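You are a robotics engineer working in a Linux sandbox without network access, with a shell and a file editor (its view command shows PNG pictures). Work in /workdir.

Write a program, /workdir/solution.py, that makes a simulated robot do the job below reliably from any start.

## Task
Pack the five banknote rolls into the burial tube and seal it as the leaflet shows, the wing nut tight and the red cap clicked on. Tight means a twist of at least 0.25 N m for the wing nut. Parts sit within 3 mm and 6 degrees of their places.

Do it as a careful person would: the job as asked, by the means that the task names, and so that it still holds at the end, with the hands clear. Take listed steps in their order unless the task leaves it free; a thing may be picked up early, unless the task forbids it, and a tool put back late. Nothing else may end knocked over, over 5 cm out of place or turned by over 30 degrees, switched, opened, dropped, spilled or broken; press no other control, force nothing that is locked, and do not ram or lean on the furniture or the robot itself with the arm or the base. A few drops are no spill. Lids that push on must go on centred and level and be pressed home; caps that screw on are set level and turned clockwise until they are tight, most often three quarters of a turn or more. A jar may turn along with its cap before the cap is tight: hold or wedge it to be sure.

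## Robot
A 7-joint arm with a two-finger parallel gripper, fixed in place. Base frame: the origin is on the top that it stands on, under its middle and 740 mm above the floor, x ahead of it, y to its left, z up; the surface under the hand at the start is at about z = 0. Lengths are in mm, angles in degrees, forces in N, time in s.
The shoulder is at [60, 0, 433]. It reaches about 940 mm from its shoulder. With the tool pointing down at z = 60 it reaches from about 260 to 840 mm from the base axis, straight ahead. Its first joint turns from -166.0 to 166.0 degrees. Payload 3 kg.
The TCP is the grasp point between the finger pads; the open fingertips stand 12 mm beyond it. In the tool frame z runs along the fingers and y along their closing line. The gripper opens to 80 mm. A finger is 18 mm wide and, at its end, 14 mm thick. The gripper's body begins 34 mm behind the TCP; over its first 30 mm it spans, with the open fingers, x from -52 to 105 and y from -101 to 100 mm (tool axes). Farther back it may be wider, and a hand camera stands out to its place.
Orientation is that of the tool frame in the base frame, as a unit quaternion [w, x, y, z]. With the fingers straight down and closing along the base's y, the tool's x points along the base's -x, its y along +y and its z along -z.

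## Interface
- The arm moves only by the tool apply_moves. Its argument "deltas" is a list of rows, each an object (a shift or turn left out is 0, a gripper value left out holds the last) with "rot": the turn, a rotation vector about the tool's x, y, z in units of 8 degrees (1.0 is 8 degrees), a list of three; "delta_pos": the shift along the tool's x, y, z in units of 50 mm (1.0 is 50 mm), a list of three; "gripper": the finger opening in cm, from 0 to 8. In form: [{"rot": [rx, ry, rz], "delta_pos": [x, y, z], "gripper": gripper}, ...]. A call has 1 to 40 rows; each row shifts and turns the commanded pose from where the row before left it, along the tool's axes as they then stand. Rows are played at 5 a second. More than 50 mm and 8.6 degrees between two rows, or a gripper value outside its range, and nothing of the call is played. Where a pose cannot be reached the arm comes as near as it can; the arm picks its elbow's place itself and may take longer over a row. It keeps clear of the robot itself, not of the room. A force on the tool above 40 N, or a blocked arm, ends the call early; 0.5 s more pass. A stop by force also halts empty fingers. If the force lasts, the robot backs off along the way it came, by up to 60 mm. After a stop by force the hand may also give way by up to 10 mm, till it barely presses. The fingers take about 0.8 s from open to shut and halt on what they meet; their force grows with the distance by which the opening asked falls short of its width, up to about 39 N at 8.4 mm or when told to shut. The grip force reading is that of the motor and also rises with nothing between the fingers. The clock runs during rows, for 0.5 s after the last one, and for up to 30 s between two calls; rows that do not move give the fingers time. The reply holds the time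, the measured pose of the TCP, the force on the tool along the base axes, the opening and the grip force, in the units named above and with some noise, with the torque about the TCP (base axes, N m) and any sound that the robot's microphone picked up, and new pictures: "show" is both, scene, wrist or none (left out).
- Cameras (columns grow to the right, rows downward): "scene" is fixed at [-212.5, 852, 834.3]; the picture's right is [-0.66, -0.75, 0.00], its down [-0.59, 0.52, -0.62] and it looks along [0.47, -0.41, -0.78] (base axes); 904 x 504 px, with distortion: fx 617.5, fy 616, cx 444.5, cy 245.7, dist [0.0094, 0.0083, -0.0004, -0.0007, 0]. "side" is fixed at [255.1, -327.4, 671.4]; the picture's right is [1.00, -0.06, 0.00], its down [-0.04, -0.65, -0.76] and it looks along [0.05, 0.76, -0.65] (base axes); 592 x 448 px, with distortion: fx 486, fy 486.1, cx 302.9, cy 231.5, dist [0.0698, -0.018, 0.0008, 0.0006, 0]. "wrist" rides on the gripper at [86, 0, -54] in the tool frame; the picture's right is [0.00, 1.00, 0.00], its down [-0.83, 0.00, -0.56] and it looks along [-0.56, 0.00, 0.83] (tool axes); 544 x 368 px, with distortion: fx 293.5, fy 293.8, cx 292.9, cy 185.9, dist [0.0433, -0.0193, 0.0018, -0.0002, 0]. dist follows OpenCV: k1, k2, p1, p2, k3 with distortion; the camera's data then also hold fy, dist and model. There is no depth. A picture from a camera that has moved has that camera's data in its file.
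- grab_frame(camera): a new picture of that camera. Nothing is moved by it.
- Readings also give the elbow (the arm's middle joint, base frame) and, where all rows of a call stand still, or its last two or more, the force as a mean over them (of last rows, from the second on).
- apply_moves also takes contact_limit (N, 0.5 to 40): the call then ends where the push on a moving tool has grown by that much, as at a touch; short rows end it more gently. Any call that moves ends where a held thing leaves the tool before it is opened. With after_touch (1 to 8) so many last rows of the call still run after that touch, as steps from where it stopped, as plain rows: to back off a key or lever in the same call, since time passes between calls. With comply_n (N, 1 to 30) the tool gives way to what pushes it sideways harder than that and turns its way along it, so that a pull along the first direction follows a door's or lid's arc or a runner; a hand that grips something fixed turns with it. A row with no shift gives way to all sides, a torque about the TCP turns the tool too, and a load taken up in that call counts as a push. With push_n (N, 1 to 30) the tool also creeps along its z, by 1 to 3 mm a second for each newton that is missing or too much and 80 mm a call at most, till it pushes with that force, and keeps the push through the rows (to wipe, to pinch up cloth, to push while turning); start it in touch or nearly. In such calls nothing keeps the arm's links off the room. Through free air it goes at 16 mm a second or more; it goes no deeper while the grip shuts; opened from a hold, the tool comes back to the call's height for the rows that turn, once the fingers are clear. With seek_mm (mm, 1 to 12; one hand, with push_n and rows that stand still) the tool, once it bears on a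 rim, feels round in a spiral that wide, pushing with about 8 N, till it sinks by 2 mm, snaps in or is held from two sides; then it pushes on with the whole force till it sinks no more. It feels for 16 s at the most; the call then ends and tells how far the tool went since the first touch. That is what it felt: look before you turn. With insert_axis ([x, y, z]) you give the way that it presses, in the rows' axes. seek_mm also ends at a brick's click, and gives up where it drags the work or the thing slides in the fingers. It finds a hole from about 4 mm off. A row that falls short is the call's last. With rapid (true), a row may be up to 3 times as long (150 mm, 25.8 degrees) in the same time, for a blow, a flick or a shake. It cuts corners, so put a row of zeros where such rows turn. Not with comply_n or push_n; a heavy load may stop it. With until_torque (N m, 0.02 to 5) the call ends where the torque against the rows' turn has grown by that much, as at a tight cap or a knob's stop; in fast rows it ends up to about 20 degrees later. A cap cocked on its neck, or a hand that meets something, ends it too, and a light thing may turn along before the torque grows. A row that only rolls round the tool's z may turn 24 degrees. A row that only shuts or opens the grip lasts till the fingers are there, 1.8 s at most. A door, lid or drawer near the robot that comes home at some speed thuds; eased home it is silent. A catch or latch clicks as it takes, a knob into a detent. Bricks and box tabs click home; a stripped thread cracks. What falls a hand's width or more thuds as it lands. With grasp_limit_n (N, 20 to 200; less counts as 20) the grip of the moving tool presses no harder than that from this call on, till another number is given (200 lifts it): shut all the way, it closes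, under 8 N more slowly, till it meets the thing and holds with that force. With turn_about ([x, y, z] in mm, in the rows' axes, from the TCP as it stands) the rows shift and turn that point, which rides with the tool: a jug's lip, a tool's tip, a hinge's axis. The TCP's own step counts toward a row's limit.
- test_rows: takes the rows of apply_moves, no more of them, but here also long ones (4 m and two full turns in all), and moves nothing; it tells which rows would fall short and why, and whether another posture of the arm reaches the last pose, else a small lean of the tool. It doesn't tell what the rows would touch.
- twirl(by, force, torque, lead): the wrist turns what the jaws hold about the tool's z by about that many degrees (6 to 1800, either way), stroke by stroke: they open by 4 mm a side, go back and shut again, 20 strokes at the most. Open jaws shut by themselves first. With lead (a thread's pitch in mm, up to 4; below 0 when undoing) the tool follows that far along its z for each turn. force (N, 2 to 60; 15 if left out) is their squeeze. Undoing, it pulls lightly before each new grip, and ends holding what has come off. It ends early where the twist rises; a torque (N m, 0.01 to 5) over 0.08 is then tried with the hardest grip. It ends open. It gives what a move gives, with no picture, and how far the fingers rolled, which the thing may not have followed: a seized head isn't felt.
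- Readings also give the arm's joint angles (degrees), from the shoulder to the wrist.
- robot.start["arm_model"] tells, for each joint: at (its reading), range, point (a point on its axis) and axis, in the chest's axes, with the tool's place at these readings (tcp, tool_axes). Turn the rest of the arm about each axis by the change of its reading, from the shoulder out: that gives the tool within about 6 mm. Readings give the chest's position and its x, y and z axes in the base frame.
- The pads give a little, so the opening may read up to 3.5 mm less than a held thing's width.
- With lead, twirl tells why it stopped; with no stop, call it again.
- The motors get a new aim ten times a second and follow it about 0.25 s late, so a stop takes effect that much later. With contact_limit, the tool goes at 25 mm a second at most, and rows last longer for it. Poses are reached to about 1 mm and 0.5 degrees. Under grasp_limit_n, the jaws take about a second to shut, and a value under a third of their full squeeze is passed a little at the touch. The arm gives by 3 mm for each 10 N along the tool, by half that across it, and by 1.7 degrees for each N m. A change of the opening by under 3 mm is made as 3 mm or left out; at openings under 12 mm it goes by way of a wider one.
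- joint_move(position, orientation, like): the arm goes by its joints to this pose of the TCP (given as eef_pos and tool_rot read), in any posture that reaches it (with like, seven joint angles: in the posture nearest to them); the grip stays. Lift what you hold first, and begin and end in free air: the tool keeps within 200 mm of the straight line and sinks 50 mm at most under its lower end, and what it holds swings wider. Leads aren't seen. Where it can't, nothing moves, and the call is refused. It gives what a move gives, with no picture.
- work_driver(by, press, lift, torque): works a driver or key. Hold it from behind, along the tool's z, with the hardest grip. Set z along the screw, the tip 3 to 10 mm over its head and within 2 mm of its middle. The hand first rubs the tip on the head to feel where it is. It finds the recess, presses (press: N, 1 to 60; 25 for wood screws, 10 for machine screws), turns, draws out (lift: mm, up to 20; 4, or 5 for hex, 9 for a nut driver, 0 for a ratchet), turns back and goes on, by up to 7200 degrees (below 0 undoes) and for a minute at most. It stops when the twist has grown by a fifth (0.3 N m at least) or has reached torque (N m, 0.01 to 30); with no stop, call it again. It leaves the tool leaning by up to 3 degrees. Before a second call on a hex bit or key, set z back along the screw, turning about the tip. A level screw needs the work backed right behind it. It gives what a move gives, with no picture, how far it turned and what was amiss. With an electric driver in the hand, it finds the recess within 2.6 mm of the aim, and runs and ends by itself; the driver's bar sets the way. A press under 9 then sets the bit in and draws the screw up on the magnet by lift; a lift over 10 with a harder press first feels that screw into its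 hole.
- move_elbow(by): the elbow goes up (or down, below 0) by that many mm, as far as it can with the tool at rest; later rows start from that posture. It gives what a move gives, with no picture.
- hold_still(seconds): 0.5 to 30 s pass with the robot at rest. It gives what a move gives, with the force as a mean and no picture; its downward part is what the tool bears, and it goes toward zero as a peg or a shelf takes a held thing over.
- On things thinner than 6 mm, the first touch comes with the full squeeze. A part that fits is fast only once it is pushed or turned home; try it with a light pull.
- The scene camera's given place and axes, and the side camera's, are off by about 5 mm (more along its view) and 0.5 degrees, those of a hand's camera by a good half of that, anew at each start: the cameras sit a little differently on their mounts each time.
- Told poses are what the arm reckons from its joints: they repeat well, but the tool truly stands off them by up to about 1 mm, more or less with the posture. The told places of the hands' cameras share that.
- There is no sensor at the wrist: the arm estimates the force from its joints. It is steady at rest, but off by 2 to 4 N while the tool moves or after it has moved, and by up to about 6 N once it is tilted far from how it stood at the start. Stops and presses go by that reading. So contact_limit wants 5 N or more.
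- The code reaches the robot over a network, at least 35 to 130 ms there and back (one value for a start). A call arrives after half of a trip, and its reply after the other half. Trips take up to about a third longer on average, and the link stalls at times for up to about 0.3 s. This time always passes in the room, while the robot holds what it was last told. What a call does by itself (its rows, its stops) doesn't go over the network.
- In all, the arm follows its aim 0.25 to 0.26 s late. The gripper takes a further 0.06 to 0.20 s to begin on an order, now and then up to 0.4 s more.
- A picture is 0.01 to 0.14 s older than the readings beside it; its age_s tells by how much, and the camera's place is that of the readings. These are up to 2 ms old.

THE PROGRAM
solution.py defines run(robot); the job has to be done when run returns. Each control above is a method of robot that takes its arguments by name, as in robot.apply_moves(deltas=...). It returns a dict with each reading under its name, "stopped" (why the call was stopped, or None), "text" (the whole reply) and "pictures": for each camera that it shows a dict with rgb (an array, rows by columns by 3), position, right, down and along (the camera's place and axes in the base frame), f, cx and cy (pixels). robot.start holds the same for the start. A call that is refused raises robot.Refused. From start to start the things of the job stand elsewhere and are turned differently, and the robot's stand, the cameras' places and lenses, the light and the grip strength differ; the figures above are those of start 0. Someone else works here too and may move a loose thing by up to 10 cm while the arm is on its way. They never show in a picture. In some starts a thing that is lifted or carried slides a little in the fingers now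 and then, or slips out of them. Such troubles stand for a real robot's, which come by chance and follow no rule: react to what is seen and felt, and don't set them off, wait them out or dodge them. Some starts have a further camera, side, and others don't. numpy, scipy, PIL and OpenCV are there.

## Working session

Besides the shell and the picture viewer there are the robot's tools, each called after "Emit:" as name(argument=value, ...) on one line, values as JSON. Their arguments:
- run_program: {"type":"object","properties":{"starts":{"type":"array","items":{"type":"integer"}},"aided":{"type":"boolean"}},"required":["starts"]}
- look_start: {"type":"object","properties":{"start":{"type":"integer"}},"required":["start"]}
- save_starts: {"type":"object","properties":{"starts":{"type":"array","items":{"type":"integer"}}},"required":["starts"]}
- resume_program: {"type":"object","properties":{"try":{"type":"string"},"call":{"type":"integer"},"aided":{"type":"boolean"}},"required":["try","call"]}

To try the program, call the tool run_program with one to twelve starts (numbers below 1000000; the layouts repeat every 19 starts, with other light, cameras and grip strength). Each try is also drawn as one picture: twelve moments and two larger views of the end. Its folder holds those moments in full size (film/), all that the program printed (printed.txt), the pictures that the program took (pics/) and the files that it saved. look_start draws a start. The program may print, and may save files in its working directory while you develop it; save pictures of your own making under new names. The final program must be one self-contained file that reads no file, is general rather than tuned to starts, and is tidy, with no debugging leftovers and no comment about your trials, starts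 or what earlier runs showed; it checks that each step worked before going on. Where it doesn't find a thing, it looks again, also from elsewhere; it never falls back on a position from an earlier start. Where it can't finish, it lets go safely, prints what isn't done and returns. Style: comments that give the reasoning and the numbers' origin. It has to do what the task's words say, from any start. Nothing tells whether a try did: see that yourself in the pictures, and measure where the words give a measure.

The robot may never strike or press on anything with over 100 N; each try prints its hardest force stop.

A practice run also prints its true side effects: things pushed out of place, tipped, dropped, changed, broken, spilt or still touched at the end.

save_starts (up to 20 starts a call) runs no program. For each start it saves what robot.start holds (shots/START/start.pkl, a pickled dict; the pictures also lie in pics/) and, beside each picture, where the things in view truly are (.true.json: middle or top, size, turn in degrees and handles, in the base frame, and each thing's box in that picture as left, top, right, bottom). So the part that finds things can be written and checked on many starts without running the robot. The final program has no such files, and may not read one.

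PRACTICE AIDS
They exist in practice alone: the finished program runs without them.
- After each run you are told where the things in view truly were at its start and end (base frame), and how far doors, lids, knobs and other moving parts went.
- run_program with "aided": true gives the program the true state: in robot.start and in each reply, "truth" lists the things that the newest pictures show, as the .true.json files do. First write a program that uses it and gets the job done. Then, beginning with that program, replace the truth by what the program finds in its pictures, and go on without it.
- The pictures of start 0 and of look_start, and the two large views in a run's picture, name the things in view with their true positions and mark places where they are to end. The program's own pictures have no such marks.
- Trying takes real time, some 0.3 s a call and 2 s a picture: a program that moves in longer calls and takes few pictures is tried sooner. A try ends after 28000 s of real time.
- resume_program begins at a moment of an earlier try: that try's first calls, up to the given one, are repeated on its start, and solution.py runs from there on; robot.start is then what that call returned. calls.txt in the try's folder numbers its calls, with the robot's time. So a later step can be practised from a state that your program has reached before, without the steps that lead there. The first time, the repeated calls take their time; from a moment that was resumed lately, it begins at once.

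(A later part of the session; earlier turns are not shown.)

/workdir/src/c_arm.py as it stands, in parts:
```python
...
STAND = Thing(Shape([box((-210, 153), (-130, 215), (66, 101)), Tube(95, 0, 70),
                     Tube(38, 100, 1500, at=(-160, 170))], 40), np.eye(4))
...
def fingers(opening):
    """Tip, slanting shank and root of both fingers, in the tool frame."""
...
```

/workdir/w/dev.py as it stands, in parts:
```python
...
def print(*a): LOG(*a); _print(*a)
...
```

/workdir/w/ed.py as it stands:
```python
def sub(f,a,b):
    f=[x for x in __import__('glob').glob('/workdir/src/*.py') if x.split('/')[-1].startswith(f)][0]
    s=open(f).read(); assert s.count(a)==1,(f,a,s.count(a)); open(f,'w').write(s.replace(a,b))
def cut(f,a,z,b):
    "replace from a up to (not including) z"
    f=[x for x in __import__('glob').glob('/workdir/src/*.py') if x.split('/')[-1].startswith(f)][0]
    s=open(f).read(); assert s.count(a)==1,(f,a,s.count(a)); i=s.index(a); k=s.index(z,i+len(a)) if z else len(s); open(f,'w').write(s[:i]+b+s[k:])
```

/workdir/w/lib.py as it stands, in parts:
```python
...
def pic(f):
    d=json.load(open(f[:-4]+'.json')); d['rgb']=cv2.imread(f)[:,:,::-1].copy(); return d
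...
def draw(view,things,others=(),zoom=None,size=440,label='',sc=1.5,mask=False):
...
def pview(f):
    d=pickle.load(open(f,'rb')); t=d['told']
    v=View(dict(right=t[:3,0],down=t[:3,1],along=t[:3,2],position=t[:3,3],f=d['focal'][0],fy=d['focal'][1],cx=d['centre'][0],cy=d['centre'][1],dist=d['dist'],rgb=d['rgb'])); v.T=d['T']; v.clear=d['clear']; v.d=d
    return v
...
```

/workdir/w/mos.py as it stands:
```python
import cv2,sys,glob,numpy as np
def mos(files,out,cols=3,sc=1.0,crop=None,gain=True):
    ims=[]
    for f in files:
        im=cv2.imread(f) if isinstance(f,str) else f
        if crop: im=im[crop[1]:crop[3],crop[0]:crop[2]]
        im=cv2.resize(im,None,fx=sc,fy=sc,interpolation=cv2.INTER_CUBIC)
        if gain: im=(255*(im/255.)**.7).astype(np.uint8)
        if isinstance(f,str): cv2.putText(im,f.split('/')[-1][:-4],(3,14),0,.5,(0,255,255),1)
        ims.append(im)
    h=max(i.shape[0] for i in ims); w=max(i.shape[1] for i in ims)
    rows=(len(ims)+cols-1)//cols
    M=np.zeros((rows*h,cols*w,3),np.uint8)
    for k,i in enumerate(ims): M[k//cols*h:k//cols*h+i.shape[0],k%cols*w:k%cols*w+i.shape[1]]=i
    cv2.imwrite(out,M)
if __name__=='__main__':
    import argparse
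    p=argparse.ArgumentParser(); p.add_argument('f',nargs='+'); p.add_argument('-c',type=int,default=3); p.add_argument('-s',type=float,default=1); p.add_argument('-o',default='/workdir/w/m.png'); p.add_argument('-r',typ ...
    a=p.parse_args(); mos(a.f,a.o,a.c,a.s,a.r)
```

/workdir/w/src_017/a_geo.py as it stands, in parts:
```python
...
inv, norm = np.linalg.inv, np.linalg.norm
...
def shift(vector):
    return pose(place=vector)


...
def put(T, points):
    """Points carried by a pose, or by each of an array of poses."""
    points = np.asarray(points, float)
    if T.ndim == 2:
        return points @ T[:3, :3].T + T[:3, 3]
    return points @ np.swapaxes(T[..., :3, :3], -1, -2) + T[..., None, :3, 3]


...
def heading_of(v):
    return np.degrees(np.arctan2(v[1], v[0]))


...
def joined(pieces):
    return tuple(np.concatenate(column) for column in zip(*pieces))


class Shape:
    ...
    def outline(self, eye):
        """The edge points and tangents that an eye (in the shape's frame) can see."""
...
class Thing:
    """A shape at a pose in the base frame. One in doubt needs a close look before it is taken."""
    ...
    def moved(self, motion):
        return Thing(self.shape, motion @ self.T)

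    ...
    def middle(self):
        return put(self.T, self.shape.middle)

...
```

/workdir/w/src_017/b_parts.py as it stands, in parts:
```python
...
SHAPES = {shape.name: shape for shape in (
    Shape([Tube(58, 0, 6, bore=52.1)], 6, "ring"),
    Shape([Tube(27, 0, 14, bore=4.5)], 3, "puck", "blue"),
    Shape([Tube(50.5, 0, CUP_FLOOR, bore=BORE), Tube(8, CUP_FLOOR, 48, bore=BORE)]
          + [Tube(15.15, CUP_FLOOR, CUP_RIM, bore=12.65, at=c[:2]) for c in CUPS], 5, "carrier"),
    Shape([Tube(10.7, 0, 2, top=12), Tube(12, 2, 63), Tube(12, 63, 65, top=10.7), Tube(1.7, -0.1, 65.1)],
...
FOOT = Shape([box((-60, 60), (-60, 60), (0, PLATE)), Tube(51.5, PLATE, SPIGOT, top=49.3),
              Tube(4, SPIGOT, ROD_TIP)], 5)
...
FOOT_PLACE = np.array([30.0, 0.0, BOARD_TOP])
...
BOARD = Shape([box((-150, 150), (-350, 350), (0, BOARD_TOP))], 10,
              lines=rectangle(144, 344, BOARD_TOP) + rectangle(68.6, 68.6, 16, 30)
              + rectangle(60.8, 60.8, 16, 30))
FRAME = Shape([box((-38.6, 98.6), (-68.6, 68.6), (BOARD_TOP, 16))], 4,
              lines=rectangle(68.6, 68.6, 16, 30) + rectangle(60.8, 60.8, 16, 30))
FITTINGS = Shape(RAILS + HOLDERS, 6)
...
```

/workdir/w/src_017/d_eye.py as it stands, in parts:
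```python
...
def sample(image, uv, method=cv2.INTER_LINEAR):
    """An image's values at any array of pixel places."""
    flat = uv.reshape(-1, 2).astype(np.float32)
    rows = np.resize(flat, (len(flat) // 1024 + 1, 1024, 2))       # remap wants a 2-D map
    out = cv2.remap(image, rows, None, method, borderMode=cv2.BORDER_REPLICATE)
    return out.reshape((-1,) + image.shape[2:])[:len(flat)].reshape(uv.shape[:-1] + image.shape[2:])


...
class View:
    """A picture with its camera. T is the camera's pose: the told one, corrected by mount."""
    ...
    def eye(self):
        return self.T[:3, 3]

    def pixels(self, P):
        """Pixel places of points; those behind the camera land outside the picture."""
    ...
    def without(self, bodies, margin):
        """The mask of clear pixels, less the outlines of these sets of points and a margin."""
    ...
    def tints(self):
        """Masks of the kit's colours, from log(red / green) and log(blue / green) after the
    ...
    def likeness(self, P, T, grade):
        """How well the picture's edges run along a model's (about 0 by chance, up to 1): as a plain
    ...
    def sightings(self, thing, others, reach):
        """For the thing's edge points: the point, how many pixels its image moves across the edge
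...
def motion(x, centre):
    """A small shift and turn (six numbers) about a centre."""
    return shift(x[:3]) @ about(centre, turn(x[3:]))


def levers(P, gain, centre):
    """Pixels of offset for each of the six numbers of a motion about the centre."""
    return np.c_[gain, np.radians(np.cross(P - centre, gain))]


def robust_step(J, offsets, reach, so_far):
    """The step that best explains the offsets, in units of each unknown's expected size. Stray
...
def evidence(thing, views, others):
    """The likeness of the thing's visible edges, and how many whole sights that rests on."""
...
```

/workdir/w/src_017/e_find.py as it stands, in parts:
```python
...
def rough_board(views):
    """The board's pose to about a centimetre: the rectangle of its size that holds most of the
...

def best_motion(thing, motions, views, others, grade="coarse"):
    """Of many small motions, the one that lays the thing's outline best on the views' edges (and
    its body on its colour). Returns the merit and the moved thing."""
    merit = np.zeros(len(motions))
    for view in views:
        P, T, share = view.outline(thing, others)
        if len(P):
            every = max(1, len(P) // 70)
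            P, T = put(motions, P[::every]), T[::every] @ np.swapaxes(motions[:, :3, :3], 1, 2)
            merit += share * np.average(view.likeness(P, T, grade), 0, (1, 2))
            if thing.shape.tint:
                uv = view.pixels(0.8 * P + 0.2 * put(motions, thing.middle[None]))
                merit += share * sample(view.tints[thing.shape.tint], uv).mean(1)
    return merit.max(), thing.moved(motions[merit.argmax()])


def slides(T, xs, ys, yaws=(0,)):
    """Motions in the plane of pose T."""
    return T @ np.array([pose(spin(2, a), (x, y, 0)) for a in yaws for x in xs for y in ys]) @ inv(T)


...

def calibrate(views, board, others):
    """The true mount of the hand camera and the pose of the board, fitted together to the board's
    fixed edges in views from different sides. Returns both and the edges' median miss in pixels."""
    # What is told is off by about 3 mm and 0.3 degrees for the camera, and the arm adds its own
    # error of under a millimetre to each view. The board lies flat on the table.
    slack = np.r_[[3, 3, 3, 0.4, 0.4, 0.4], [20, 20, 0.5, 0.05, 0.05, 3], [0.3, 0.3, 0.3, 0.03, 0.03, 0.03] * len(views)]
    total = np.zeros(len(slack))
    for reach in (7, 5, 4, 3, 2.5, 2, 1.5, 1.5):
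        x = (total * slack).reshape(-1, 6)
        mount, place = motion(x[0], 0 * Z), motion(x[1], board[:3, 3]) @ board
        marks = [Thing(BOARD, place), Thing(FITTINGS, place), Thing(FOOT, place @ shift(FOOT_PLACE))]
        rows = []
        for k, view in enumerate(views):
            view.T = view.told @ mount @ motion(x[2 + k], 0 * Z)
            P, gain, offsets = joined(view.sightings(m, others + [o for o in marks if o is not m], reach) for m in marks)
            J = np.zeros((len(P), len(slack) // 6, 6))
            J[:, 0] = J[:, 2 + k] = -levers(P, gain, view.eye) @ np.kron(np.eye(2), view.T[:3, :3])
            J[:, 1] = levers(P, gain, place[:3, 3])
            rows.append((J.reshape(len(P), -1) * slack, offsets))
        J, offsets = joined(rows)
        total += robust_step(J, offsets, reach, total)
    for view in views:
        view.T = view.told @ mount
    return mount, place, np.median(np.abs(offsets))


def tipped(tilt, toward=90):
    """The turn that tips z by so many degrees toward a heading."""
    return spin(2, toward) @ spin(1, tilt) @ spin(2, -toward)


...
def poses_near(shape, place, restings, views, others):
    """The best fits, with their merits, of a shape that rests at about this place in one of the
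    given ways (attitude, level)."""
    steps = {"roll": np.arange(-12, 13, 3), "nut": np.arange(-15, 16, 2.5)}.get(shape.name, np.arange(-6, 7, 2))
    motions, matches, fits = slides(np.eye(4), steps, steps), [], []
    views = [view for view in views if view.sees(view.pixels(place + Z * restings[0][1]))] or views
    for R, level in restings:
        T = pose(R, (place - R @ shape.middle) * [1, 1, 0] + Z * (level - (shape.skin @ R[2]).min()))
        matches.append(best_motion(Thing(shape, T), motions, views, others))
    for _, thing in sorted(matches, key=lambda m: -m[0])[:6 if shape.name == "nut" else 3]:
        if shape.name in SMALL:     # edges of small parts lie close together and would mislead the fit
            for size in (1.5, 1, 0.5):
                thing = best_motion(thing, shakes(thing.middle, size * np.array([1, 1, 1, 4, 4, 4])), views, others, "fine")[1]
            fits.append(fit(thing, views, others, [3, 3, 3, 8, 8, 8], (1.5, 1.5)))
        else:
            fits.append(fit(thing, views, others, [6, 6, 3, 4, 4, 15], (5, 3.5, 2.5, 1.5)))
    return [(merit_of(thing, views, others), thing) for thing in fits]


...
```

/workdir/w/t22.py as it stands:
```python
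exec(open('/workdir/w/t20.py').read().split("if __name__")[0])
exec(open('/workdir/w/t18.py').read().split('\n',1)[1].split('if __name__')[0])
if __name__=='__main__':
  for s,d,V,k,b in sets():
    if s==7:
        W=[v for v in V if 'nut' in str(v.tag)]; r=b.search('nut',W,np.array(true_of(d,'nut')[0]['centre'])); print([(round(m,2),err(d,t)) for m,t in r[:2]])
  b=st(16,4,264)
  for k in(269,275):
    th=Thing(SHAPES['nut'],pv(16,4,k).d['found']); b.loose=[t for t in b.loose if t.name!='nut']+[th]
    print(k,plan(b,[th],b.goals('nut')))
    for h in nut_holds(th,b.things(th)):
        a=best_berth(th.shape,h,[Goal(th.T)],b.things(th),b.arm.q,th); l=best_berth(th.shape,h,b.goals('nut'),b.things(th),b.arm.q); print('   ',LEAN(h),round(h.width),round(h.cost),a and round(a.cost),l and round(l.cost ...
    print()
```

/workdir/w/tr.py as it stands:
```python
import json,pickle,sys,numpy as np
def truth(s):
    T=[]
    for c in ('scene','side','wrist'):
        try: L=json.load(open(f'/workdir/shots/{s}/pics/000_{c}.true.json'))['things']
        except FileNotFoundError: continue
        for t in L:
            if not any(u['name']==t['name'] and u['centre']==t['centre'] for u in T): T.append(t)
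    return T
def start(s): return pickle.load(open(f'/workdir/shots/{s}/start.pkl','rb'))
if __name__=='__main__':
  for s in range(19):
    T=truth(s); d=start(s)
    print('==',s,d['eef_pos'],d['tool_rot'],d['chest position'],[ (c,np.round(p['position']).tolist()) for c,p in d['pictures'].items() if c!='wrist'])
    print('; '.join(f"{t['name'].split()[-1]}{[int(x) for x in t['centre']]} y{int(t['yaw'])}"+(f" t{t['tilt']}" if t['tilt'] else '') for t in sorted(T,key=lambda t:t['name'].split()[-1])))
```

```bash
cd /workdir && cat w/lib.py; cat w/t29.py; ls runs/018_start39 | head -60; sed -n 1,50p runs/018_start39/log.txt | cut -c1-220
```

```text
import glob,sys,os,json,pickle,time
sys.path.insert(0,'/workdir/w')
for _f in sorted(glob.glob('/workdir/src/[a-y]_*.py')): exec(compile(open(_f).read(),_f,'exec'))
np.set_printoptions(precision=2,suppress=True,linewidth=200)
from mos import mos
def pic(f):
    d=json.load(open(f[:-4]+'.json')); d['rgb']=cv2.imread(f)[:,:,::-1].copy(); return d
def rundir(n): return glob.glob(f'/workdir/runs/{n:03d}_*')[0]
def wpic(run,n,cam='wrist'): return pic(f'{rundir(run)}/pics/{n:03d}_{cam}.png')
def draw(view,things,others=(),zoom=None,size=440,label='',sc=1.5,mask=False):
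    im=(255*(view.rgb[:,:,::-1]/255.)**.75).astype(np.uint8)
    if mask: im[view.clear==0]//=2
    uvs=[view.pixels(view.outline(t,[o for o in list(others)+list(things) if o is not t])[0]) for t in things]
    if zoom is not None:
        u=view.pixels(put(zoom.T,zoom.shape.skin)).clip(0,view.size); m=(u.min(0)+u.max(0))/2; s=size/2/((u.max(0)-u.min(0)).max()/2+10); W=(size,size); o=size/2-s*m
    else: s=sc; o=np.zeros(2); W=tuple((view.size*s).astype(int))
    im=cv2.warpAffine(im,np.array([[s,0,o[0]],[0,s,o[1]]]),W,flags=cv2.INTER_CUBIC)
    for k,uv in enumerate(uvs):
        for u in uv*s+o: cv2.circle(im,(int(u[0]*16),int(u[1]*16)),12,[(0,0,255),(0,255,255),(255,0,255),(255,255,0)][k%4],-1,cv2.LINE_AA,4)
    cv2.putText(im,label,(3,14),0,.5,(0,255,255),1); return im
def load_log(run,s):
    d=pickle.load(open(f'/workdir/runs/{run:03d}_start{s}/log.pkl','rb'))
    for e in d['log']:
        v=View(e['pic']); v.tag=e['tag']
        v.clear=v.without([put(e['tool'],block.corners) for block in fingers(e['width'])],2)
        e['view']=v
    return d
import tr
NM={'ring':'ring','puck':'puck','carrier':'carrier','roll':'roll','pipe':'pipe','lid':'lid','washer':'washer','nut':'nut','cap':'cap'}
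def true_of(d,name): return [t for t in d['truth'] if t['name'].split()[-1]==name]
def err(d,th):
    T=true_of(d,th.shape.name)
    if not T: return '?'
    t=min(T,key=lambda t:norm(t['centre']-th.middle)); return f"d{(th.middle-t['centre']).round(1)} tilt {tilt_of(th.T):.0f}/{t['tilt']} yaw {heading_of(th.T[:,0]):.0f},{heading_of(th.T[:,2]):.0f}/{t['yaw']:.0f}"
def setup(run,s):
    d=load_log(run,s); V=[e['view'] for e in d['log']]; n=sum(v.tag=='survey' for v in V); k=n+sum(v.tag=='foot' for v in V)
    B=rough_board(V[:n]); r=np.arange(-21,22,3)
    B1=best_motion(Thing(BOARD,B),slides(B,r,r,np.arange(-3,3.1,.75)),V[:n],[])[1].T
    m,P,miss=calibrate(V[:k],B1,[STAND])
    for v in V: v.T=v.told@m
    return d,V,k,P
def pview(f):
    d=pickle.load(open(f,'rb')); t=d['told']
    v=View(dict(right=t[:3,0],down=t[:3,1],along=t[:3,2],position=t[:3,3],f=d['focal'][0],fy=d['focal'][1],cx=d['centre'][0],cy=d['centre'][1],dist=d['dist'],rgb=d['rgb'])); v.T=d['T']; v.clear=d['clear']; v.d=d
    return v
def mkview(d):
    t=d['told']; v=View(dict(right=t[:3,0],down=t[:3,1],along=t[:3,2],position=t[:3,3],f=d['focal'][0],fy=d['focal'][1],cx=d['centre'][0],cy=d['centre'][1],dist=d['dist'],rgb=d['rgb'])); v.T=d['T']; v.clear=d['clear']; v.d=d; v.tag=d.get('tag'); return v
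def sets():
    for s,T,V,k,P in pickle.load(open('/workdir/w/sets.pkl','rb')):
        class R: start=tr.start(s)
        b=Bench(R); b.lay_out(P); yield s,dict(truth=T),[mkview(v) for v in V],k,b
exec(open('/workdir/w/po.py').read().split("if __name__=='__main__':\n    for a")[0])
b=scene(1,0); b.loose=[t for t in b.loose if t.name!='ring']
for n in (18,22,24,27,29,49,51,55,57):
    v=pview(glob.glob(f'runs/018_start39/p{n:03d}_*')[0]); f=Thing(SHAPES['ring'],v.d['found']); c=[352,-197,17] if n<40 else [-102,-405,11]
    t=Thing(f.shape,shift(np.array(c)-Z*3)); o=b.screens()
    st=np.arange(-10,10.1,1.); M=slides(np.eye(4),st,st)
    r=[]
    for g in('coarse','fine'):
        m,x=best_motion(t,M,[v],o,g); x=fit(x,[v],o,[2,2,0,0,0,0],(2,1.5)); r.append((round(m,2),(x.middle-c).round(1),round(merit_of(x,[v],o),2)))
    print(n,round(merit_of(f,[v],o),2),f.middle-c,'true',round(merit_of(fit(t,[v],o,[1,1,0,0,0,0],(2,1.5)),[v],o),2),r, [(round(m,2),(x.middle-c).round(1)) for m,x in b.search('ring',[v],np.array(c,float))[:2]])
calls.txt
film
film.png
log.txt
p018_relocated.pkl
p022_examined.pkl
p024_examined.pkl
p027_relocated.pkl
p029_relocated.pkl
p035_inhand.pkl
p035_stack.pkl
p037_inhand.pkl
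p037_stack.pkl
p043_inhand.pkl
p049_examined.pkl
p051_examined.pkl
p055_examined.pkl
p057_examined.pkl
p061_examined.pkl
p063_examined.pkl
p067_examined.pkl
p069_examined.pkl
p073_examined.pkl
p075_examined.pkl
pics
printed.txt
solution.py
v018_relocated.png
v022_examined.png
v024_examined.png
v027_relocated.png
v029_relocated.png
v035_inhand.png
v035_stack.png
v037_inhand.png
v037_stack.png
v043_inhand.png
v049_examined.png
v051_examined.png
v055_examined.png
v057_examined.png
v061_examined.png
v063_examined.png
v067_examined.png
v069_examined.png
v073_examined.png
v075_examined.png
#16 23s plan ring p[ 212.  -290.3  262.2] w80.0 g0.0 F[ 0.  -0.7  1.2] take=18.65 leave=40.07 lean=38 w=6.0
#18 56s relocated ring d[0.9 0.1 0. ] r[-0. -0.  0.] E[ 0.7 -5.8  0. ] t0/0 merit=0.15 sights=0.85
Trouble with the ring: the ring is not where it was.
#22 62s examined ring d[ 5.7  7.  -0. ] r[ 0.  0. -0.] E[5.5 1.1 0. ] t0/0 merit=0.38
#24 67s examined ring d[ 5.7  7.  -0. ] r[-0.   0.   0.1] E[5.5 1.1 0. ] t0/0 merit=0.31
#24 67s plan ring p[ 411.2 -249.6  214.1] w80.0 g0.0 F[0.5 1.4 0.1] take=52.69 leave=21.86 lean=43 w=6.0
#27 77s relocated ring d[-0.2 -0.5  0. ] r[0. 0. 0.] E[5.3 0.5 0. ] t0/0 merit=0.37 sights=0.82
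#29 79s relocated ring d[0.3 0.3 0. ] r[ 0. -0.  0.] E[5.5 0.8 0. ] t0/0 merit=0.34 sights=0.68
#32 83s gripped p[ 324.2 -152.5   26.7] w5.0 g45.5 F[ 0.5 -1.1  0.5] off[-0.1 -0.3 -0.3] 
#35 88s in hand ring d[ 5.6 -4.2  4.3] r[ 2.4  4.  -0. ] E[ 5.2 -4.1  3.5] t5/1 merit=0.18
#35 88s stack None d[ 1.1  0.3 -0.8] r[ 0.1 -0.  -0. ] 
#37 90s in hand ring d[-0.7 -0.2 -1.1] r[ 0.  -0.3 -0. ] E[ 4.2 -4.7  3. ] t0/4 merit=0.33
#37 90s stack None d[ 1.   0.8 -0.6] r[ 0.  -0.  -0.1] 
Trouble with the ring: there is no room for the hand with the ring.
#43 99s in hand ring d[-1.7  2.1 -1.2] r[-3.8  2.  -0. ] E[-5.7 -3.4  1.9] t4/4 merit=0.4
#45 103s lowered p[ -56.  -435.1   23.7] w5.0 g44.6 F[1.5 1.5 1.1] off[-0.1  0.3  5. ] lift=5.0
#49 108s examined ring d[-0.8  0.1  0.2] r[ -0.   -0.  120.1] E[-6.5 -3.2  0. ] t0/0 merit=0.51
#51 111s examined ring d[ 7.3 -3.1  0.2] r[  0.  -0. 120.] E[ 1.6 -6.4  0. ] t0/0 merit=0.4
Trouble with the ring: the hand finds no way to put the ring in its place.
#55 117s examined ring d[-1.2 -0.3 -0. ] r[-0. -0.  0.] E[ 0.3 -6.8  0. ] t0/0 merit=0.49
#57 122s examined ring d[ 3.9  7.  -0. ] r[-0.   0.   0.1] E[5.5 0.6 0. ] t0/0 merit=0.4
Trouble with the ring: the hand finds no way to put the ring in its place.
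#61 126s examined ring d[-0.5  2.2 -0. ] r[ 0.  -0.  -0.2] E[5.  2.8 0. ] t0/0 merit=0.49
#63 130s examined ring d[-0.5  2.  -0. ] r[ 0.   0.  -0.3] E[4.9 2.6 0. ] t0/0 merit=0.39
Trouble with the ring: the hand finds no way to put the ring in its place.
#67 135s examined ring d[-4.8 -9.4  0. ] r[ 0.  -0.   0.2] E[ 0.1 -6.8  0. ] t0/0 merit=0.5
#69 140s examined ring d[-0.4 -3.3 -0. ] r[-0.  -0.   0.3] E[ 4.5 -0.7  0. ] t0/0 merit=0.35
Trouble with the ring: the hand finds no way to put the ring in its place.
#73 145s examined ring d[0.7 3.1 0. ] r[ 0.  -0.  -0.2] E[5.2 2.4 0. ] t0/0 merit=0.49
#75 148s examined ring d[0.6 2.1 0. ] r[-0. -0. -0.] E[5.1 1.4 0. ] t0/0 merit=0.38
Trouble with the ring: the hand finds no way to put the ring in its place.
Stopped: seven attempts with the ring failed. Not done: put the ring on, put the puck on, put the carrier on, put the roll on, put the roll on, put the roll on, put the roll on, put the roll on, put the pipe on, put the 
```

```bash
cd /workdir && export OMP_NUM_THREADS=1 OPENBLAS_NUM_THREADS=1 && cat > w/t30.py <<'E'
from lib import *
v=pview('runs/018_start39/p049_examined.pkl')
m=inv(v.told)@v.T
print('mount',m[:3,3],Rotation.from_matrix(m[:3,:3]).as_rotvec(degrees=True), v.focal,v.centre,v.dist)
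for s in (38,40,41,42,43,44,45,46,49,51,54):
    f=sorted(glob.glob(f'runs/018_start{s}/p*.pkl'))[0]; u=pview(f); m=inv(u.told)@u.T
    print(s,m[:3,3],Rotation.from_matrix(m[:3,:3]).as_rotvec(degrees=True))
ims=[]
for n,c in ((22,[352,-197,17]),(49,[-102,-405,11]),(51,[-102,-405,11])):
    v=pview(glob.glob(f'runs/018_start39/p{n:03d}_*')[0]); f=Thing(SHAPES['ring'],v.d['found'])
    t=Thing(f.shape,shift(np.array(c)-Z*3))
    im=draw(v,[f],sc=1.7,label=str(n)); ims.append(im)
cv2.imwrite('/tmp/a.png',np.vstack(ims[:2]))
E
cd /workdir && PYTHONPATH=w python3 w/t30.py; ls runs/018_start39/pics | head -40
```

```text
000_scene.json
000_scene.png
000_side.json
000_side.png
000_wrist.json
000_wrist.png
002_wrist.json
002_wrist.png
005_wrist.json
005_wrist.png
007_wrist.json
007_wrist.png
009_wrist.json
009_wrist.png
012_wrist.json
012_wrist.png
015_wrist.json
015_wrist.png
017_wrist.json
017_wrist.png
020_wrist.json
020_wrist.png
023_wrist.json
023_wrist.png
028_wrist.json
028_wrist.png
031_wrist.json
031_wrist.png
035_wrist.json
035_wrist.png
037_wrist.json
037_wrist.png
045_wrist.json
045_wrist.png
047_wrist.json
047_wrist.png
055_wrist.json
055_wrist.png
062_wrist.json
062_wrist.pngTraceback (most recent call last):
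  File "/workdir/w/t30.py", line 1, in <module>
    from lib import *
  File "/workdir/w/lib.py", line 3, in <module>
    for _f in sorted(glob.glob('/workdir/src/[a-y]_*.py')): exec(compile(open(_f).read(),_f,'exec'))
                                                            ~~~~^^^^^^^^^^^^^^^^^^^^^^^^^^^^^^^^^^^^
  File "/workdir/src/a_geo.py", line 12, in <module>
    import cv2
ModuleNotFoundError: No module named 'cv2'
```

View /tmp/a.png

```text
The path /tmp/a.png does not exist. Please provide a valid path.
```

```bash
cd /workdir && export OMP_NUM_THREADS=1 OPENBLAS_NUM_THREADS=1 && python3 w/t30.py
```

```text
mount [-4.18 -0.84  2.3 ] [ 0.43  0.28 -0.17] [293.5 293.8] [292.9 185.9] [ 0.04 -0.02  0.   -0.    0.  ]
38 [ 2.1  -0.38 -0.82] [-0.23  0.25 -0.01]
40 [1.11 0.12 3.08] [-0.1   0.03 -0.08]
41 [-2.31 -0.46  1.06] [ 0.03 -0.07  0.15]
42 [-0.16  0.07 -2.61] [ 0.06 -0.17 -0.03]
43 [ 1.08  2.26 -7.58] [ 0.37 -0.06  0.01]
44 [ 2.36 -2.39  5.95] [-0.52 -0.07  0.08]
45 [-1.06 -1.63 -0.55] [-0.15  0.28  0.04]
46 [-0.84  0.99  9.35] [-0.02  0.23  0.21]
49 [1.48 0.1  1.34] [-0.04  0.1  -0.03]
51 [1.33 2.01 1.45] [-0.   -0.12 -0.01]
54 [-1.06 -0.41 -4.06] [-0.11  0.04 -0.1 ]
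```

View /tmp/a.png

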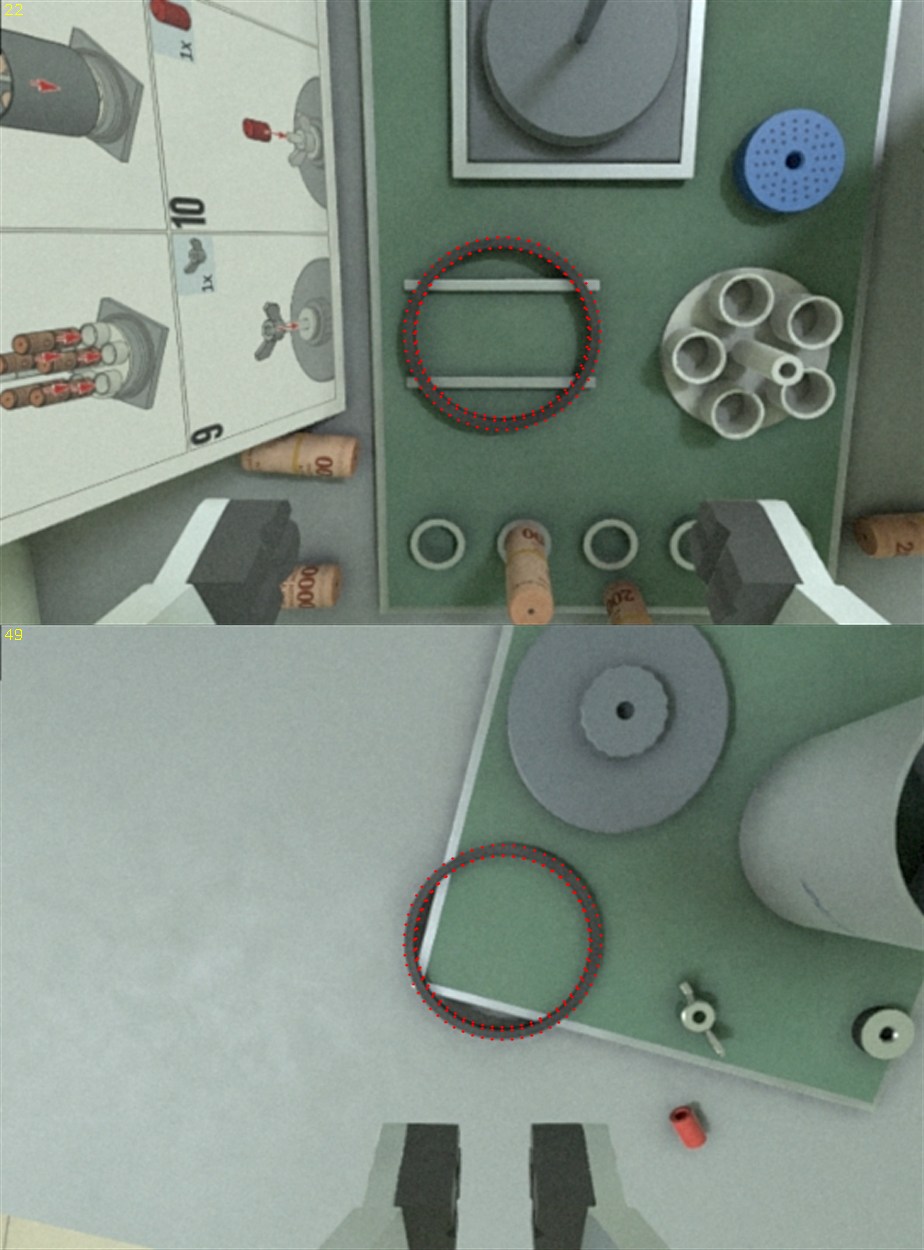

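```bash
cd /workdir && export OMP_NUM_THREADS=1 OPENBLAS_NUM_THREADS=1 && head -20 runs/018_start39/calls.txt | cut -c1-150; cat > w/t31.py <<'E'
from lib import *
def survey_views(run,s,k=8):
    fs=sorted(glob.glob(f'runs/{run:03d}_start{s}/pics/*_wrist.png'))[1:1+k]
    V=[]
    for f in fs:
        p=pic(f); v=View(p)
        V.append(v)
    return V,fs
def masked(V,cam):
    for v in V:
        tool=v.told@inv(cam)
        v.clear=v.without([put(tool,b.corners) for b in fingers(80)],2)
def getcam(run,s):
    u=pview(sorted(glob.glob(f'runs/{run:03d}_start{s}/p*.pkl'))[0]); return inv(u.d['tool'])@u.told
if __name__=='__main__':
    V,fs=survey_views(18,39); print(fs); masked(V,getcam(18,39))
    B=rough_board(V[:5]); r=np.arange(-21,22,3)
    B1=best_motion(Thing(BOARD,B),slides(B,r,r,np.arange(-3,3.1,.75)),V[:5],[])[1].T
    print(B[:3,3],heading_of(B[:,0]),B1[:3,3],heading_of(B1[:,0]))
    m,P,miss=calibrate(V,B1,[STAND])
    print(m[:3,3],Rotation.from_matrix(m[:3,:3]).as_rotvec(degrees=True),P[:3,3],heading_of(P[:,0]),miss,put(P,FOOT_PLACE))
    ims=[draw(v,[Thing(BOARD,P),Thing(FITTINGS,P),Thing(FOOT,P@shift(FOOT_PLACE))],sc=1.4,label=str(k)) for k,v in enumerate(V)]
    cv2.imwrite('/tmp/a.png',np.vstack([np.hstack(ims[4:6]),np.hstack(ims[6:8])]))
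E
python3 w/t31.py; grep -i -A12 "truly" runs/018_start39/printed.txt | head -30
```

```text
1 3.1 s joint_move
2 4.7 s apply_moves
3 6.3 s joint_move
4 7.0 s apply_moves
5 8.4 s joint_move
6 9.2 s apply_moves
7 10.8 s joint_move
8 11.6 s apply_moves
9 12.8 s joint_move
10 13.6 s apply_moves
11 16.9 s joint_move
12 17.7 s apply_moves
13 19.8 s joint_move
14 20.6 s apply_moves
15 22.3 s joint_move
16 23.1 s apply_moves
17 54.8 s joint_move
18 55.6 s apply_moves
19 58.2 s apply_moves
20 59.4 s apply_moves
['runs/018_start39/pics/002_wrist.png', 'runs/018_start39/pics/005_wrist.png', 'runs/018_start39/pics/007_wrist.png', 'runs/018_start39/pics/009_wrist.png', 'runs/018_start39/pics/012_wrist.png', 'runs/018_start39/pics/015_wrist.png', 'runs/018_start39/pics/017_wrist.png', 'runs/018_start39/pics/020_wrist.png']
[ 196. -268.    0.] -45.0 [ 191.76 -268.      0.  ] -45.0
[-4.23 -0.91  2.31] [ 0.42  0.29 -0.16] [ 189.3  -266.96    0.06] -45.0161627955608 0.24487534165382385 [ 210.5  -288.18    8.08]
```

View /tmp/a.png

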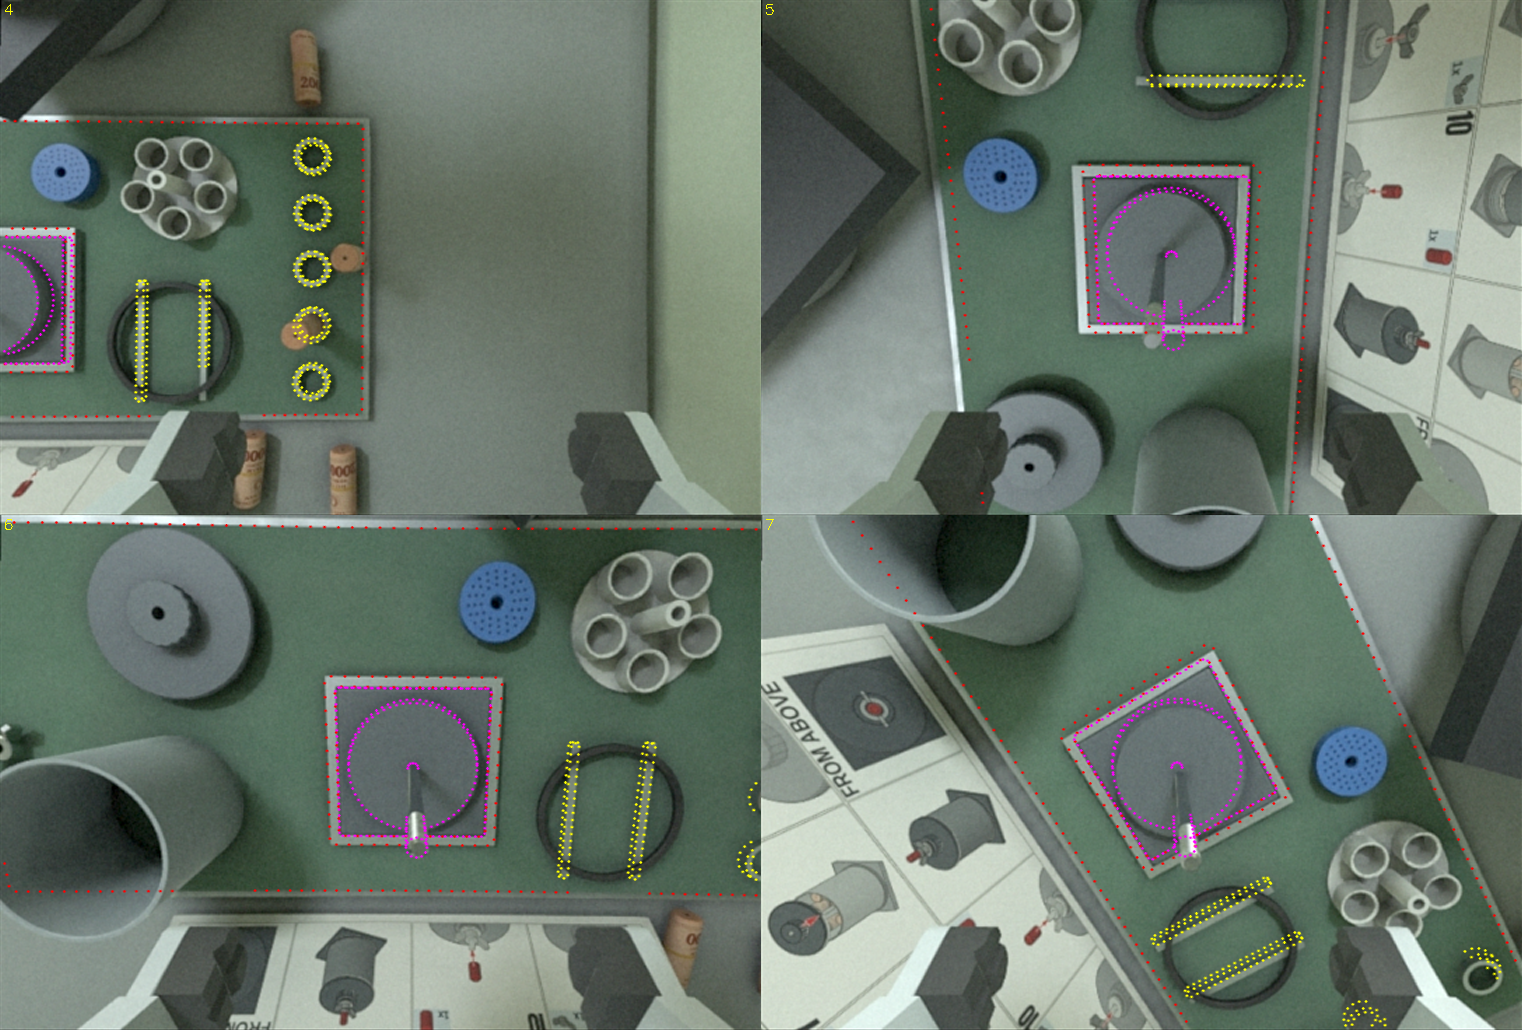

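```bash
cd /workdir && export OMP_NUM_THREADS=1 OPENBLAS_NUM_THREADS=1 && ls runs | tr '\n' ' '; cat w/t24.py; cat w/tr.py | head -40
```

```text
002_start4 003_start4 004_start4 005_start4 006_start3 006_start5 006_start7 007_start1 007_start16 007_start17 007_start3 007_start4 007_start6 008_start11 009_start11 009_start12 009_start9 010_start11 010_start12 010_start9 011_start11 011_start12 012_start12 013_start12 014_start12 015_start12 016_start12 016_start4 016_start9 017_start19 017_start20 017_start21 017_start22 017_start24 017_start25 017_start26 017_start27 017_start29 017_start30 017_start31 017_start32 018_start38 018_start39 018_start40 018_start41 018_start42 018_start43 018_start44 018_start45 018_start46 018_start49 018_start51 018_start54 exec(open('/workdir/w/t22.py').read().split("\nif __name__")[0])
for s,d,V,k,b in list(sets())[int(sys.argv[1])::2]:
    t0=time.time(); W=[v for v in V if v.tag=='survey']; B=rough_board(W); r=np.arange(-21,22,3)
    B=best_motion(Thing(BOARD,B),slides(B,r,r,np.arange(-3,3.1,.75)),W,[])[1].T; o=f'{s} board {(B-b.board.T)[:2,3].round()} frame {evidence(b.frame,V[:k],[])[0]:.2f} '
    b.find_leaflet(V[:k]); o+=f"leaf {(b.leaflet.middle-true_of(d,'leaflet')[0]['centre']).round()} "; b.stock(V[:k])
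    for t in b.loose:
        T=true_of(d,t.name); e=min(norm(t.middle-x['centre']) for x in T) if T else -1
        o+=f"{t.name[:4]} {e:.0f}{'?'*int(t.doubt)}/{merit_of(t,V[:k],b.screens(t))*100:.0f} "
    print(o,round(time.time()-t0),flush=True)
import json,pickle,sys,numpy as np
def truth(s):
    T=[]
    for c in ('scene','side','wrist'):
        try: L=json.load(open(f'/workdir/shots/{s}/pics/000_{c}.true.json'))['things']
        except FileNotFoundError: continue
        for t in L:
            if not any(u['name']==t['name'] and u['centre']==t['centre'] for u in T): T.append(t)
    return T
def start(s): return pickle.load(open(f'/workdir/shots/{s}/start.pkl','rb'))
if __name__=='__main__':
  for s in range(19):
    T=truth(s); d=start(s)
    print('==',s,d['eef_pos'],d['tool_rot'],d['chest position'],[ (c,np.round(p['position']).tolist()) for c,p in d['pictures'].items() if c!='wrist'])
    print('; '.join(f"{t['name'].split()[-1]}{[int(x) for x in t['centre']]} y{int(t['yaw'])}"+(f" t{t['tilt']}" if t['tilt'] else '') for t in sorted(T,key=lambda t:t['name'].split()[-1])))
```

```bash
cd /workdir && export OMP_NUM_THREADS=1 OPENBLAS_NUM_THREADS=1 && cat > /tmp/e.py <<'E'
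import sys; sys.path.insert(0,'/workdir/w')
from ed import *
cut('e','def best_motion(','def slides(','''def matches(thing, motions, views, others, grade="coarse"):
    """For each of many small motions, how well it lays the thing's outline on the views' edges (and
    its body on its colour)."""
    merit = np.zeros(len(motions))
    for view in views:
        P, T, share = view.outline(thing, others)
        if len(P):
            every = max(1, len(P) // 70)
            P, T = put(motions, P[::every]), T[::every] @ np.swapaxes(motions[:, :3, :3], 1, 2)
            merit += share * np.average(view.likeness(P, T, grade), 0, (1, 2))
            if thing.shape.tint:
                uv = view.pixels(0.8 * P + 0.2 * put(motions, thing.middle[None]))
                merit += share * sample(view.tints[thing.shape.tint], uv).mean(1)
    return merit


def best_motion(thing, motions, views, others, grade="coarse"):
    """The merit of the motion that matches best, and the thing so moved."""
    merit = matches(thing, motions, views, others, grade)
    return merit.max(), thing.moved(motions[merit.argmax()])


''')
cut('e','def calibrate(','def tipped(','''def landmarks(board):
    return [Thing(BOARD, board), Thing(FITTINGS, board), Thing(FOOT, board @ shift(FOOT_PLACE))]


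def camera_shift(view, board, others):
    """The shift, in its own axes, that brings one view's camera onto the landmarks. The two edges
    of the foot's frame lie only 8 mm apart, so a fit from afar could take one for the other."""
    steps = np.array(list(itertools.product(range(-18, 19, 2), range(-18, 19, 2), (-8, 0, 8))))
    motions = np.array([shift(-view.T[:3, :3] @ step) for step in steps])
    merit = sum(matches(mark, motions, [view], others) for mark in landmarks(board) + [Thing(FRAME, board)])
    return steps[merit.argmax()]


def calibrate(views, board, others):
    """The true mount of the hand camera and the pose of the board, fitted together to the board's
    fixed edges in views from different sides. Returns both and the edges' median miss in pixels."""
    # Expected errors: the camera's mount is off by about 3 mm and 0.3 degrees, the board lies flat
    # on the table, and the arm adds under a millimetre to each view.
    slack = np.array([[3, 3, 4, 0.4, 0.4, 0.4], [20, 20, 0.5, 0.05, 0.05, 3]]
                     + [[0.3, 0.3, 0.3, 0.03, 0.03, 0.03]] * len(views))
    x = np.zeros(slack.shape)
    for k, view in enumerate(views):
        view.T = view.told
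        x[2 + k, :3] = camera_shift(view, board, others)
    for reach in (5, 5, 4, 3, 2.5, 2, 1.5, 1.5):
        mount, place = motion(x[0], 0 * Z), motion(x[1], board[:3, 3]) @ board
        marks, rows = landmarks(place), []
        for k, view in enumerate(views):
            view.T = view.told @ mount @ motion(x[2 + k], 0 * Z)
            P, gain, offsets = joined(view.sightings(mark, others + [m for m in marks if m is not mark], reach)
                                      for mark in marks)
            J = np.zeros((len(P),) + slack.shape)
            J[:, 0] = J[:, 2 + k] = -levers(P, gain, view.eye) @ np.kron(np.eye(2), view.T[:3, :3])
            J[:, 1] = levers(P, gain, place[:3, 3])
            rows.append(((J * slack).reshape(len(P), -1), offsets))
        J, offsets = joined(rows)
        x += slack * robust_step(J, offsets, reach, (x / slack).ravel()).reshape(slack.shape)
        x[2:] = x[2:].clip(-4 * slack[2:], 4 * slack[2:])       # more than that is a wrong edge
    for view in views:
        view.T = view.told @ mount
    return mount, place, np.median(np.abs(offsets))


''')
sub('e','''    motions, matches, fits = slides(np.eye(4), steps, steps), [], []''','''    motions, starts, fits = slides(np.eye(4), steps, steps), [], []''')
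sub('e','''        matches.append(best_motion(Thing(shape, T), motions, views, others))
    for _, thing in sorted(matches, key''','''        starts.append(best_motion(Thing(shape, T), motions, views, others))
    for _, thing in sorted(starts, key''')
E
python3 /tmp/e.py && cat > w/t32.py <<'E'
from t31 import *
R=[(17,s) for s in (19,20,21,22,24,25,26,27,29,30,31,32)]+[(18,s) for s in (38,39,40,41,42,43,44,45,46,49,51,54)]
rng=np.random.default_rng(int(sys.argv[1]))
def cal(V):
    for v in V: v.T=v.told
    B=rough_board(V[:5]); r=np.arange(-21,22,3)
    B1=best_motion(Thing(BOARD,B),slides(B,r,r,np.arange(-3,3.1,.75)),V[:5],[])[1].T
    return calibrate(V,B1,[STAND])
for run,s in R[int(sys.argv[1])::2]:
    V,fs=survey_views(run,s); masked(V,getcam(run,s)); t0=time.time()
    m,P,miss=cal(V); t1=time.time()-t0
    u=pview(sorted(glob.glob(f'runs/{run:03d}_start{s}/p*.pkl'))[0]); old=inv(u.told)@u.T
    F,O=Thing(FRAME,P),Thing(FOOT,P@shift(FOOT_PLACE))
    ev=lambda:(np.array([evidence(F,[v],[O])[0] for v in V[5:]]),np.array([evidence(O,[v],[])[0] for v in V[5:]]))
    o=f"{s} m{m[:3,3].round(1)} {Rotation.from_matrix(m[:3,:3]).as_rotvec(degrees=True)} d{(m-old)[:3,3].round(1)} miss {miss:.2f} fr{ev()[0]} ft{ev()[1]} {t1:.1f}s |"
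    told=[v.told for v in V]
    for k in range(3):
        e=motion(rng.normal(size=6)*[3.5,3.5,5,.4,.4,.4],0*Z)
        for v,t in zip(V,told): v.told=t@m@inv(e)
        m2,P2,miss2=cal(V); d=inv(e)@m2
        o+=f" {norm(put(d,Z*150)-Z*150):.1f}/{norm(P2[:3,3]-P[:3,3]):.1f}"
    print(o,flush=True)
E
(python3 w/t32.py 0 > /tmp/o0 2>&1 & python3 w/t32.py 1 > /tmp/o1 2>&1; wait); cat /tmp/o0 /tmp/o1
```

```text
19 m[1.9 0.7 1.9] [0.16 0.12 0.29] d[0. 0. 0.] miss 0.21 fr[0.71 0.69 0.67] ft[0.53 0.46 0.47] 1.9s | 0.0/0.0 0.1/0.1 0.1/0.1
21 m[ 1.8  2.  -1.5] [-0.15 -0.19  0.1 ] d[ 0. -0. -0.] miss 0.22 fr[0.71 0.72 0.7 ] ft[0.49 0.51 0.49] 1.9s | 0.1/0.0 0.0/0.0 0.1/0.1
24 m[ 3.7 -0.7 -1.2] [0.11 0.43 0.19] d[-0.  0. -0.] miss 0.18 fr[0.74 0.75 0.71] ft[0.54 0.51 0.5 ] 2.0s | 0.1/0.1 0.0/0.0 0.1/0.0
26 m[-0.1 -2.2  2.2] [ 0.06 -0.18 -0.07] d[0. 0. 0.] miss 0.21 fr[0.72 0.73 0.73] ft[0.57 0.53 0.52] 1.8s | 0.0/0.0 0.1/0.1 0.0/0.0
29 m[-0.9  3.1  1.3] [ 0.07 -0.3   0.  ] d[0. 0. 0.] miss 0.18 fr[0.73 0.75 0.72] ft[0.53 0.48 0.53] 1.9s | 0.2/0.1 0.0/0.0 0.0/0.0
31 m[ 1.4  1.2 -3.4] [ 0.07  0.05 -0.14] d[ 0.  0. -0.] miss 0.24 fr[0.71 0.72 0.69] ft[0.51 0.5  0.49] 1.8s | 0.0/0.0 0.1/0.0 0.2/0.1
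38 m[ 2.9 -0.4 -0.9] [-0.23  0.25  0.02] d[ 0.8 -0.  -0. ] miss 0.21 fr[0.77 0.75 0.75] ft[0.58 0.57 0.55] 1.9s | 0.1/0.0 0.1/0.1 0.0/0.0
40 m[1.1 0.1 3.1] [-0.1   0.03 -0.08] d[ 0. -0.  0.] miss 0.20 fr[0.69 0.72 0.68] ft[0.49 0.48 0.46] 1.8s | 0.1/0.1 0.1/0.1 0.1/0.1
42 m[-0.1  0.1 -2.6] [ 0.06 -0.17 -0.03] d[ 0.  0. -0.] miss 0.26 fr[0.69 0.7  0.66] ft[0.48 0.51 0.47] 1.7s | 0.1/0.1 0.0/0.0 0.0/0.0
44 m[ 2.4 -2.4  6. ] [-0.52 -0.07  0.08] d[-0.  -0.   0.1] miss 0.21 fr[0.71 0.73 0.69] ft[0.5  0.49 0.49] 1.7s | 0.1/0.0 0.1/0.1 0.2/0.2
46 m[-0.6  1.1  9.6] [-0.03  0.16  0.36] d[0.2 0.1 0.2] miss 0.21 fr[0.74 0.66 0.72] ft[0.51 0.52 0.51] 1.7s | 0.1/0.1 0.2/0.2 0.3/0.3
51 m[1.4 2.  1.5] [-0.01 -0.13 -0.01] d[ 0. -0.  0.] miss 0.22 fr[0.72 0.68 0.65] ft[0.49 0.42 0.42] 1.7s | 0.1/0.1 0.1/0.0 0.1/0.1
20 m[ 1.  -0.3  1.9] [ 0.27  0.23 -0.14] d[-0. -0.  0.] miss 0.22 fr[0.75 0.73 0.68] ft[0.56 0.5  0.48] 1.9s | 0.0/0.0 0.0/0.0 0.1/0.1
22 m[0.5 1.1 3.4] [-0.05 -0.03 -0.21] d[0. 0. 0.] miss 0.20 fr[0.73 0.74 0.71] ft[0.52 0.49 0.51] 2.0s | 0.1/0.0 0.2/0.1 0.1/0.1
25 m[ 2.2  2.8 -1. ] [-0.09 -0.11  0.01] d[-0. -0. -0.] miss 0.20 fr[0.73 0.74 0.71] ft[0.55 0.52 0.51] 1.8s | 0.1/0.1 0.1/0.1 0.0/0.0
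27 m[-2.7  2.1  0.7] [-0.19 -0.06  0.32] d[ 0.1  0.1 -0.2] miss 0.19 fr[0.74 0.73 0.73] ft[0.59 0.57 0.58] 1.8s | 0.2/0.2 0.1/0.1 0.4/0.4
30 m[-0.6 -0.3  1.8] [ 0.12 -0.21 -0.42] d[-0. -0.  0.] miss 0.19 fr[0.73 0.73 0.71] ft[0.54 0.5  0.53] 1.8s | 0.0/0.0 0.0/0.0 0.1/0.1
32 m[ 1.7 -1.9 -3.6] [0.14 0.02 0.4 ] d[-0. -0. -0.] miss 0.21 fr[0.72 0.67 0.66] ft[0.49 0.43 0.4 ] 1.9s | 0.0/0.0 0.1/0.1 0.1/0.1
39 m[-0.6 -5.5  1.9] [ 0.43  0.3  -0.17] d[ 3.6 -4.6 -0.4] miss 0.22 fr[0.72 0.69 0.66] ft[0.51 0.44 0.45] 1.7s | 0.1/0.1 0.1/0.1 0.2/0.2
41 m[-2.3 -0.5  1.1] [ 0.03 -0.07  0.15] d[ 0. -0.  0.] miss 0.26 fr[0.74 0.74 0.72] ft[0.55 0.52 0.52] 1.8s | 0.1/0.1 0.0/0.0 0.1/0.1
43 m[ 1.   2.3 -7.7] [ 0.37 -0.06  0.02] d[-0.   0.  -0.1] miss 0.26 fr[0.72 0.7  0.68] ft[0.52 0.5  0.5 ] 1.7s | 0.1/0.1 0.1/0.1 0.1/0.0
45 m[-1.1 -1.6 -0.6] [-0.15  0.28  0.04] d[ 0. -0. -0.] miss 0.18 fr[0.76 0.74 0.74] ft[0.57 0.52 0.53] 1.8s | 0.1/0.0 0.0/0.0 0.0/0.0
49 m[1.5 0.1 1.4] [-0.04  0.1  -0.03] d[-0. -0.  0.] miss 0.20 fr[0.7  0.71 0.68] ft[0.5  0.46 0.46] 1.8s | 0.1/0.1 0.1/0.1 0.1/0.1
54 m[-1.1 -0.4 -4.1] [-0.11  0.04 -0.1 ] d[ 0.  0. -0.] miss 0.19 fr[0.72 0.73 0.7 ] ft[0.52 0.51 0.5 ] 1.7s | 0.2/0.2 0.1/0.0 0.1/0.1
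```

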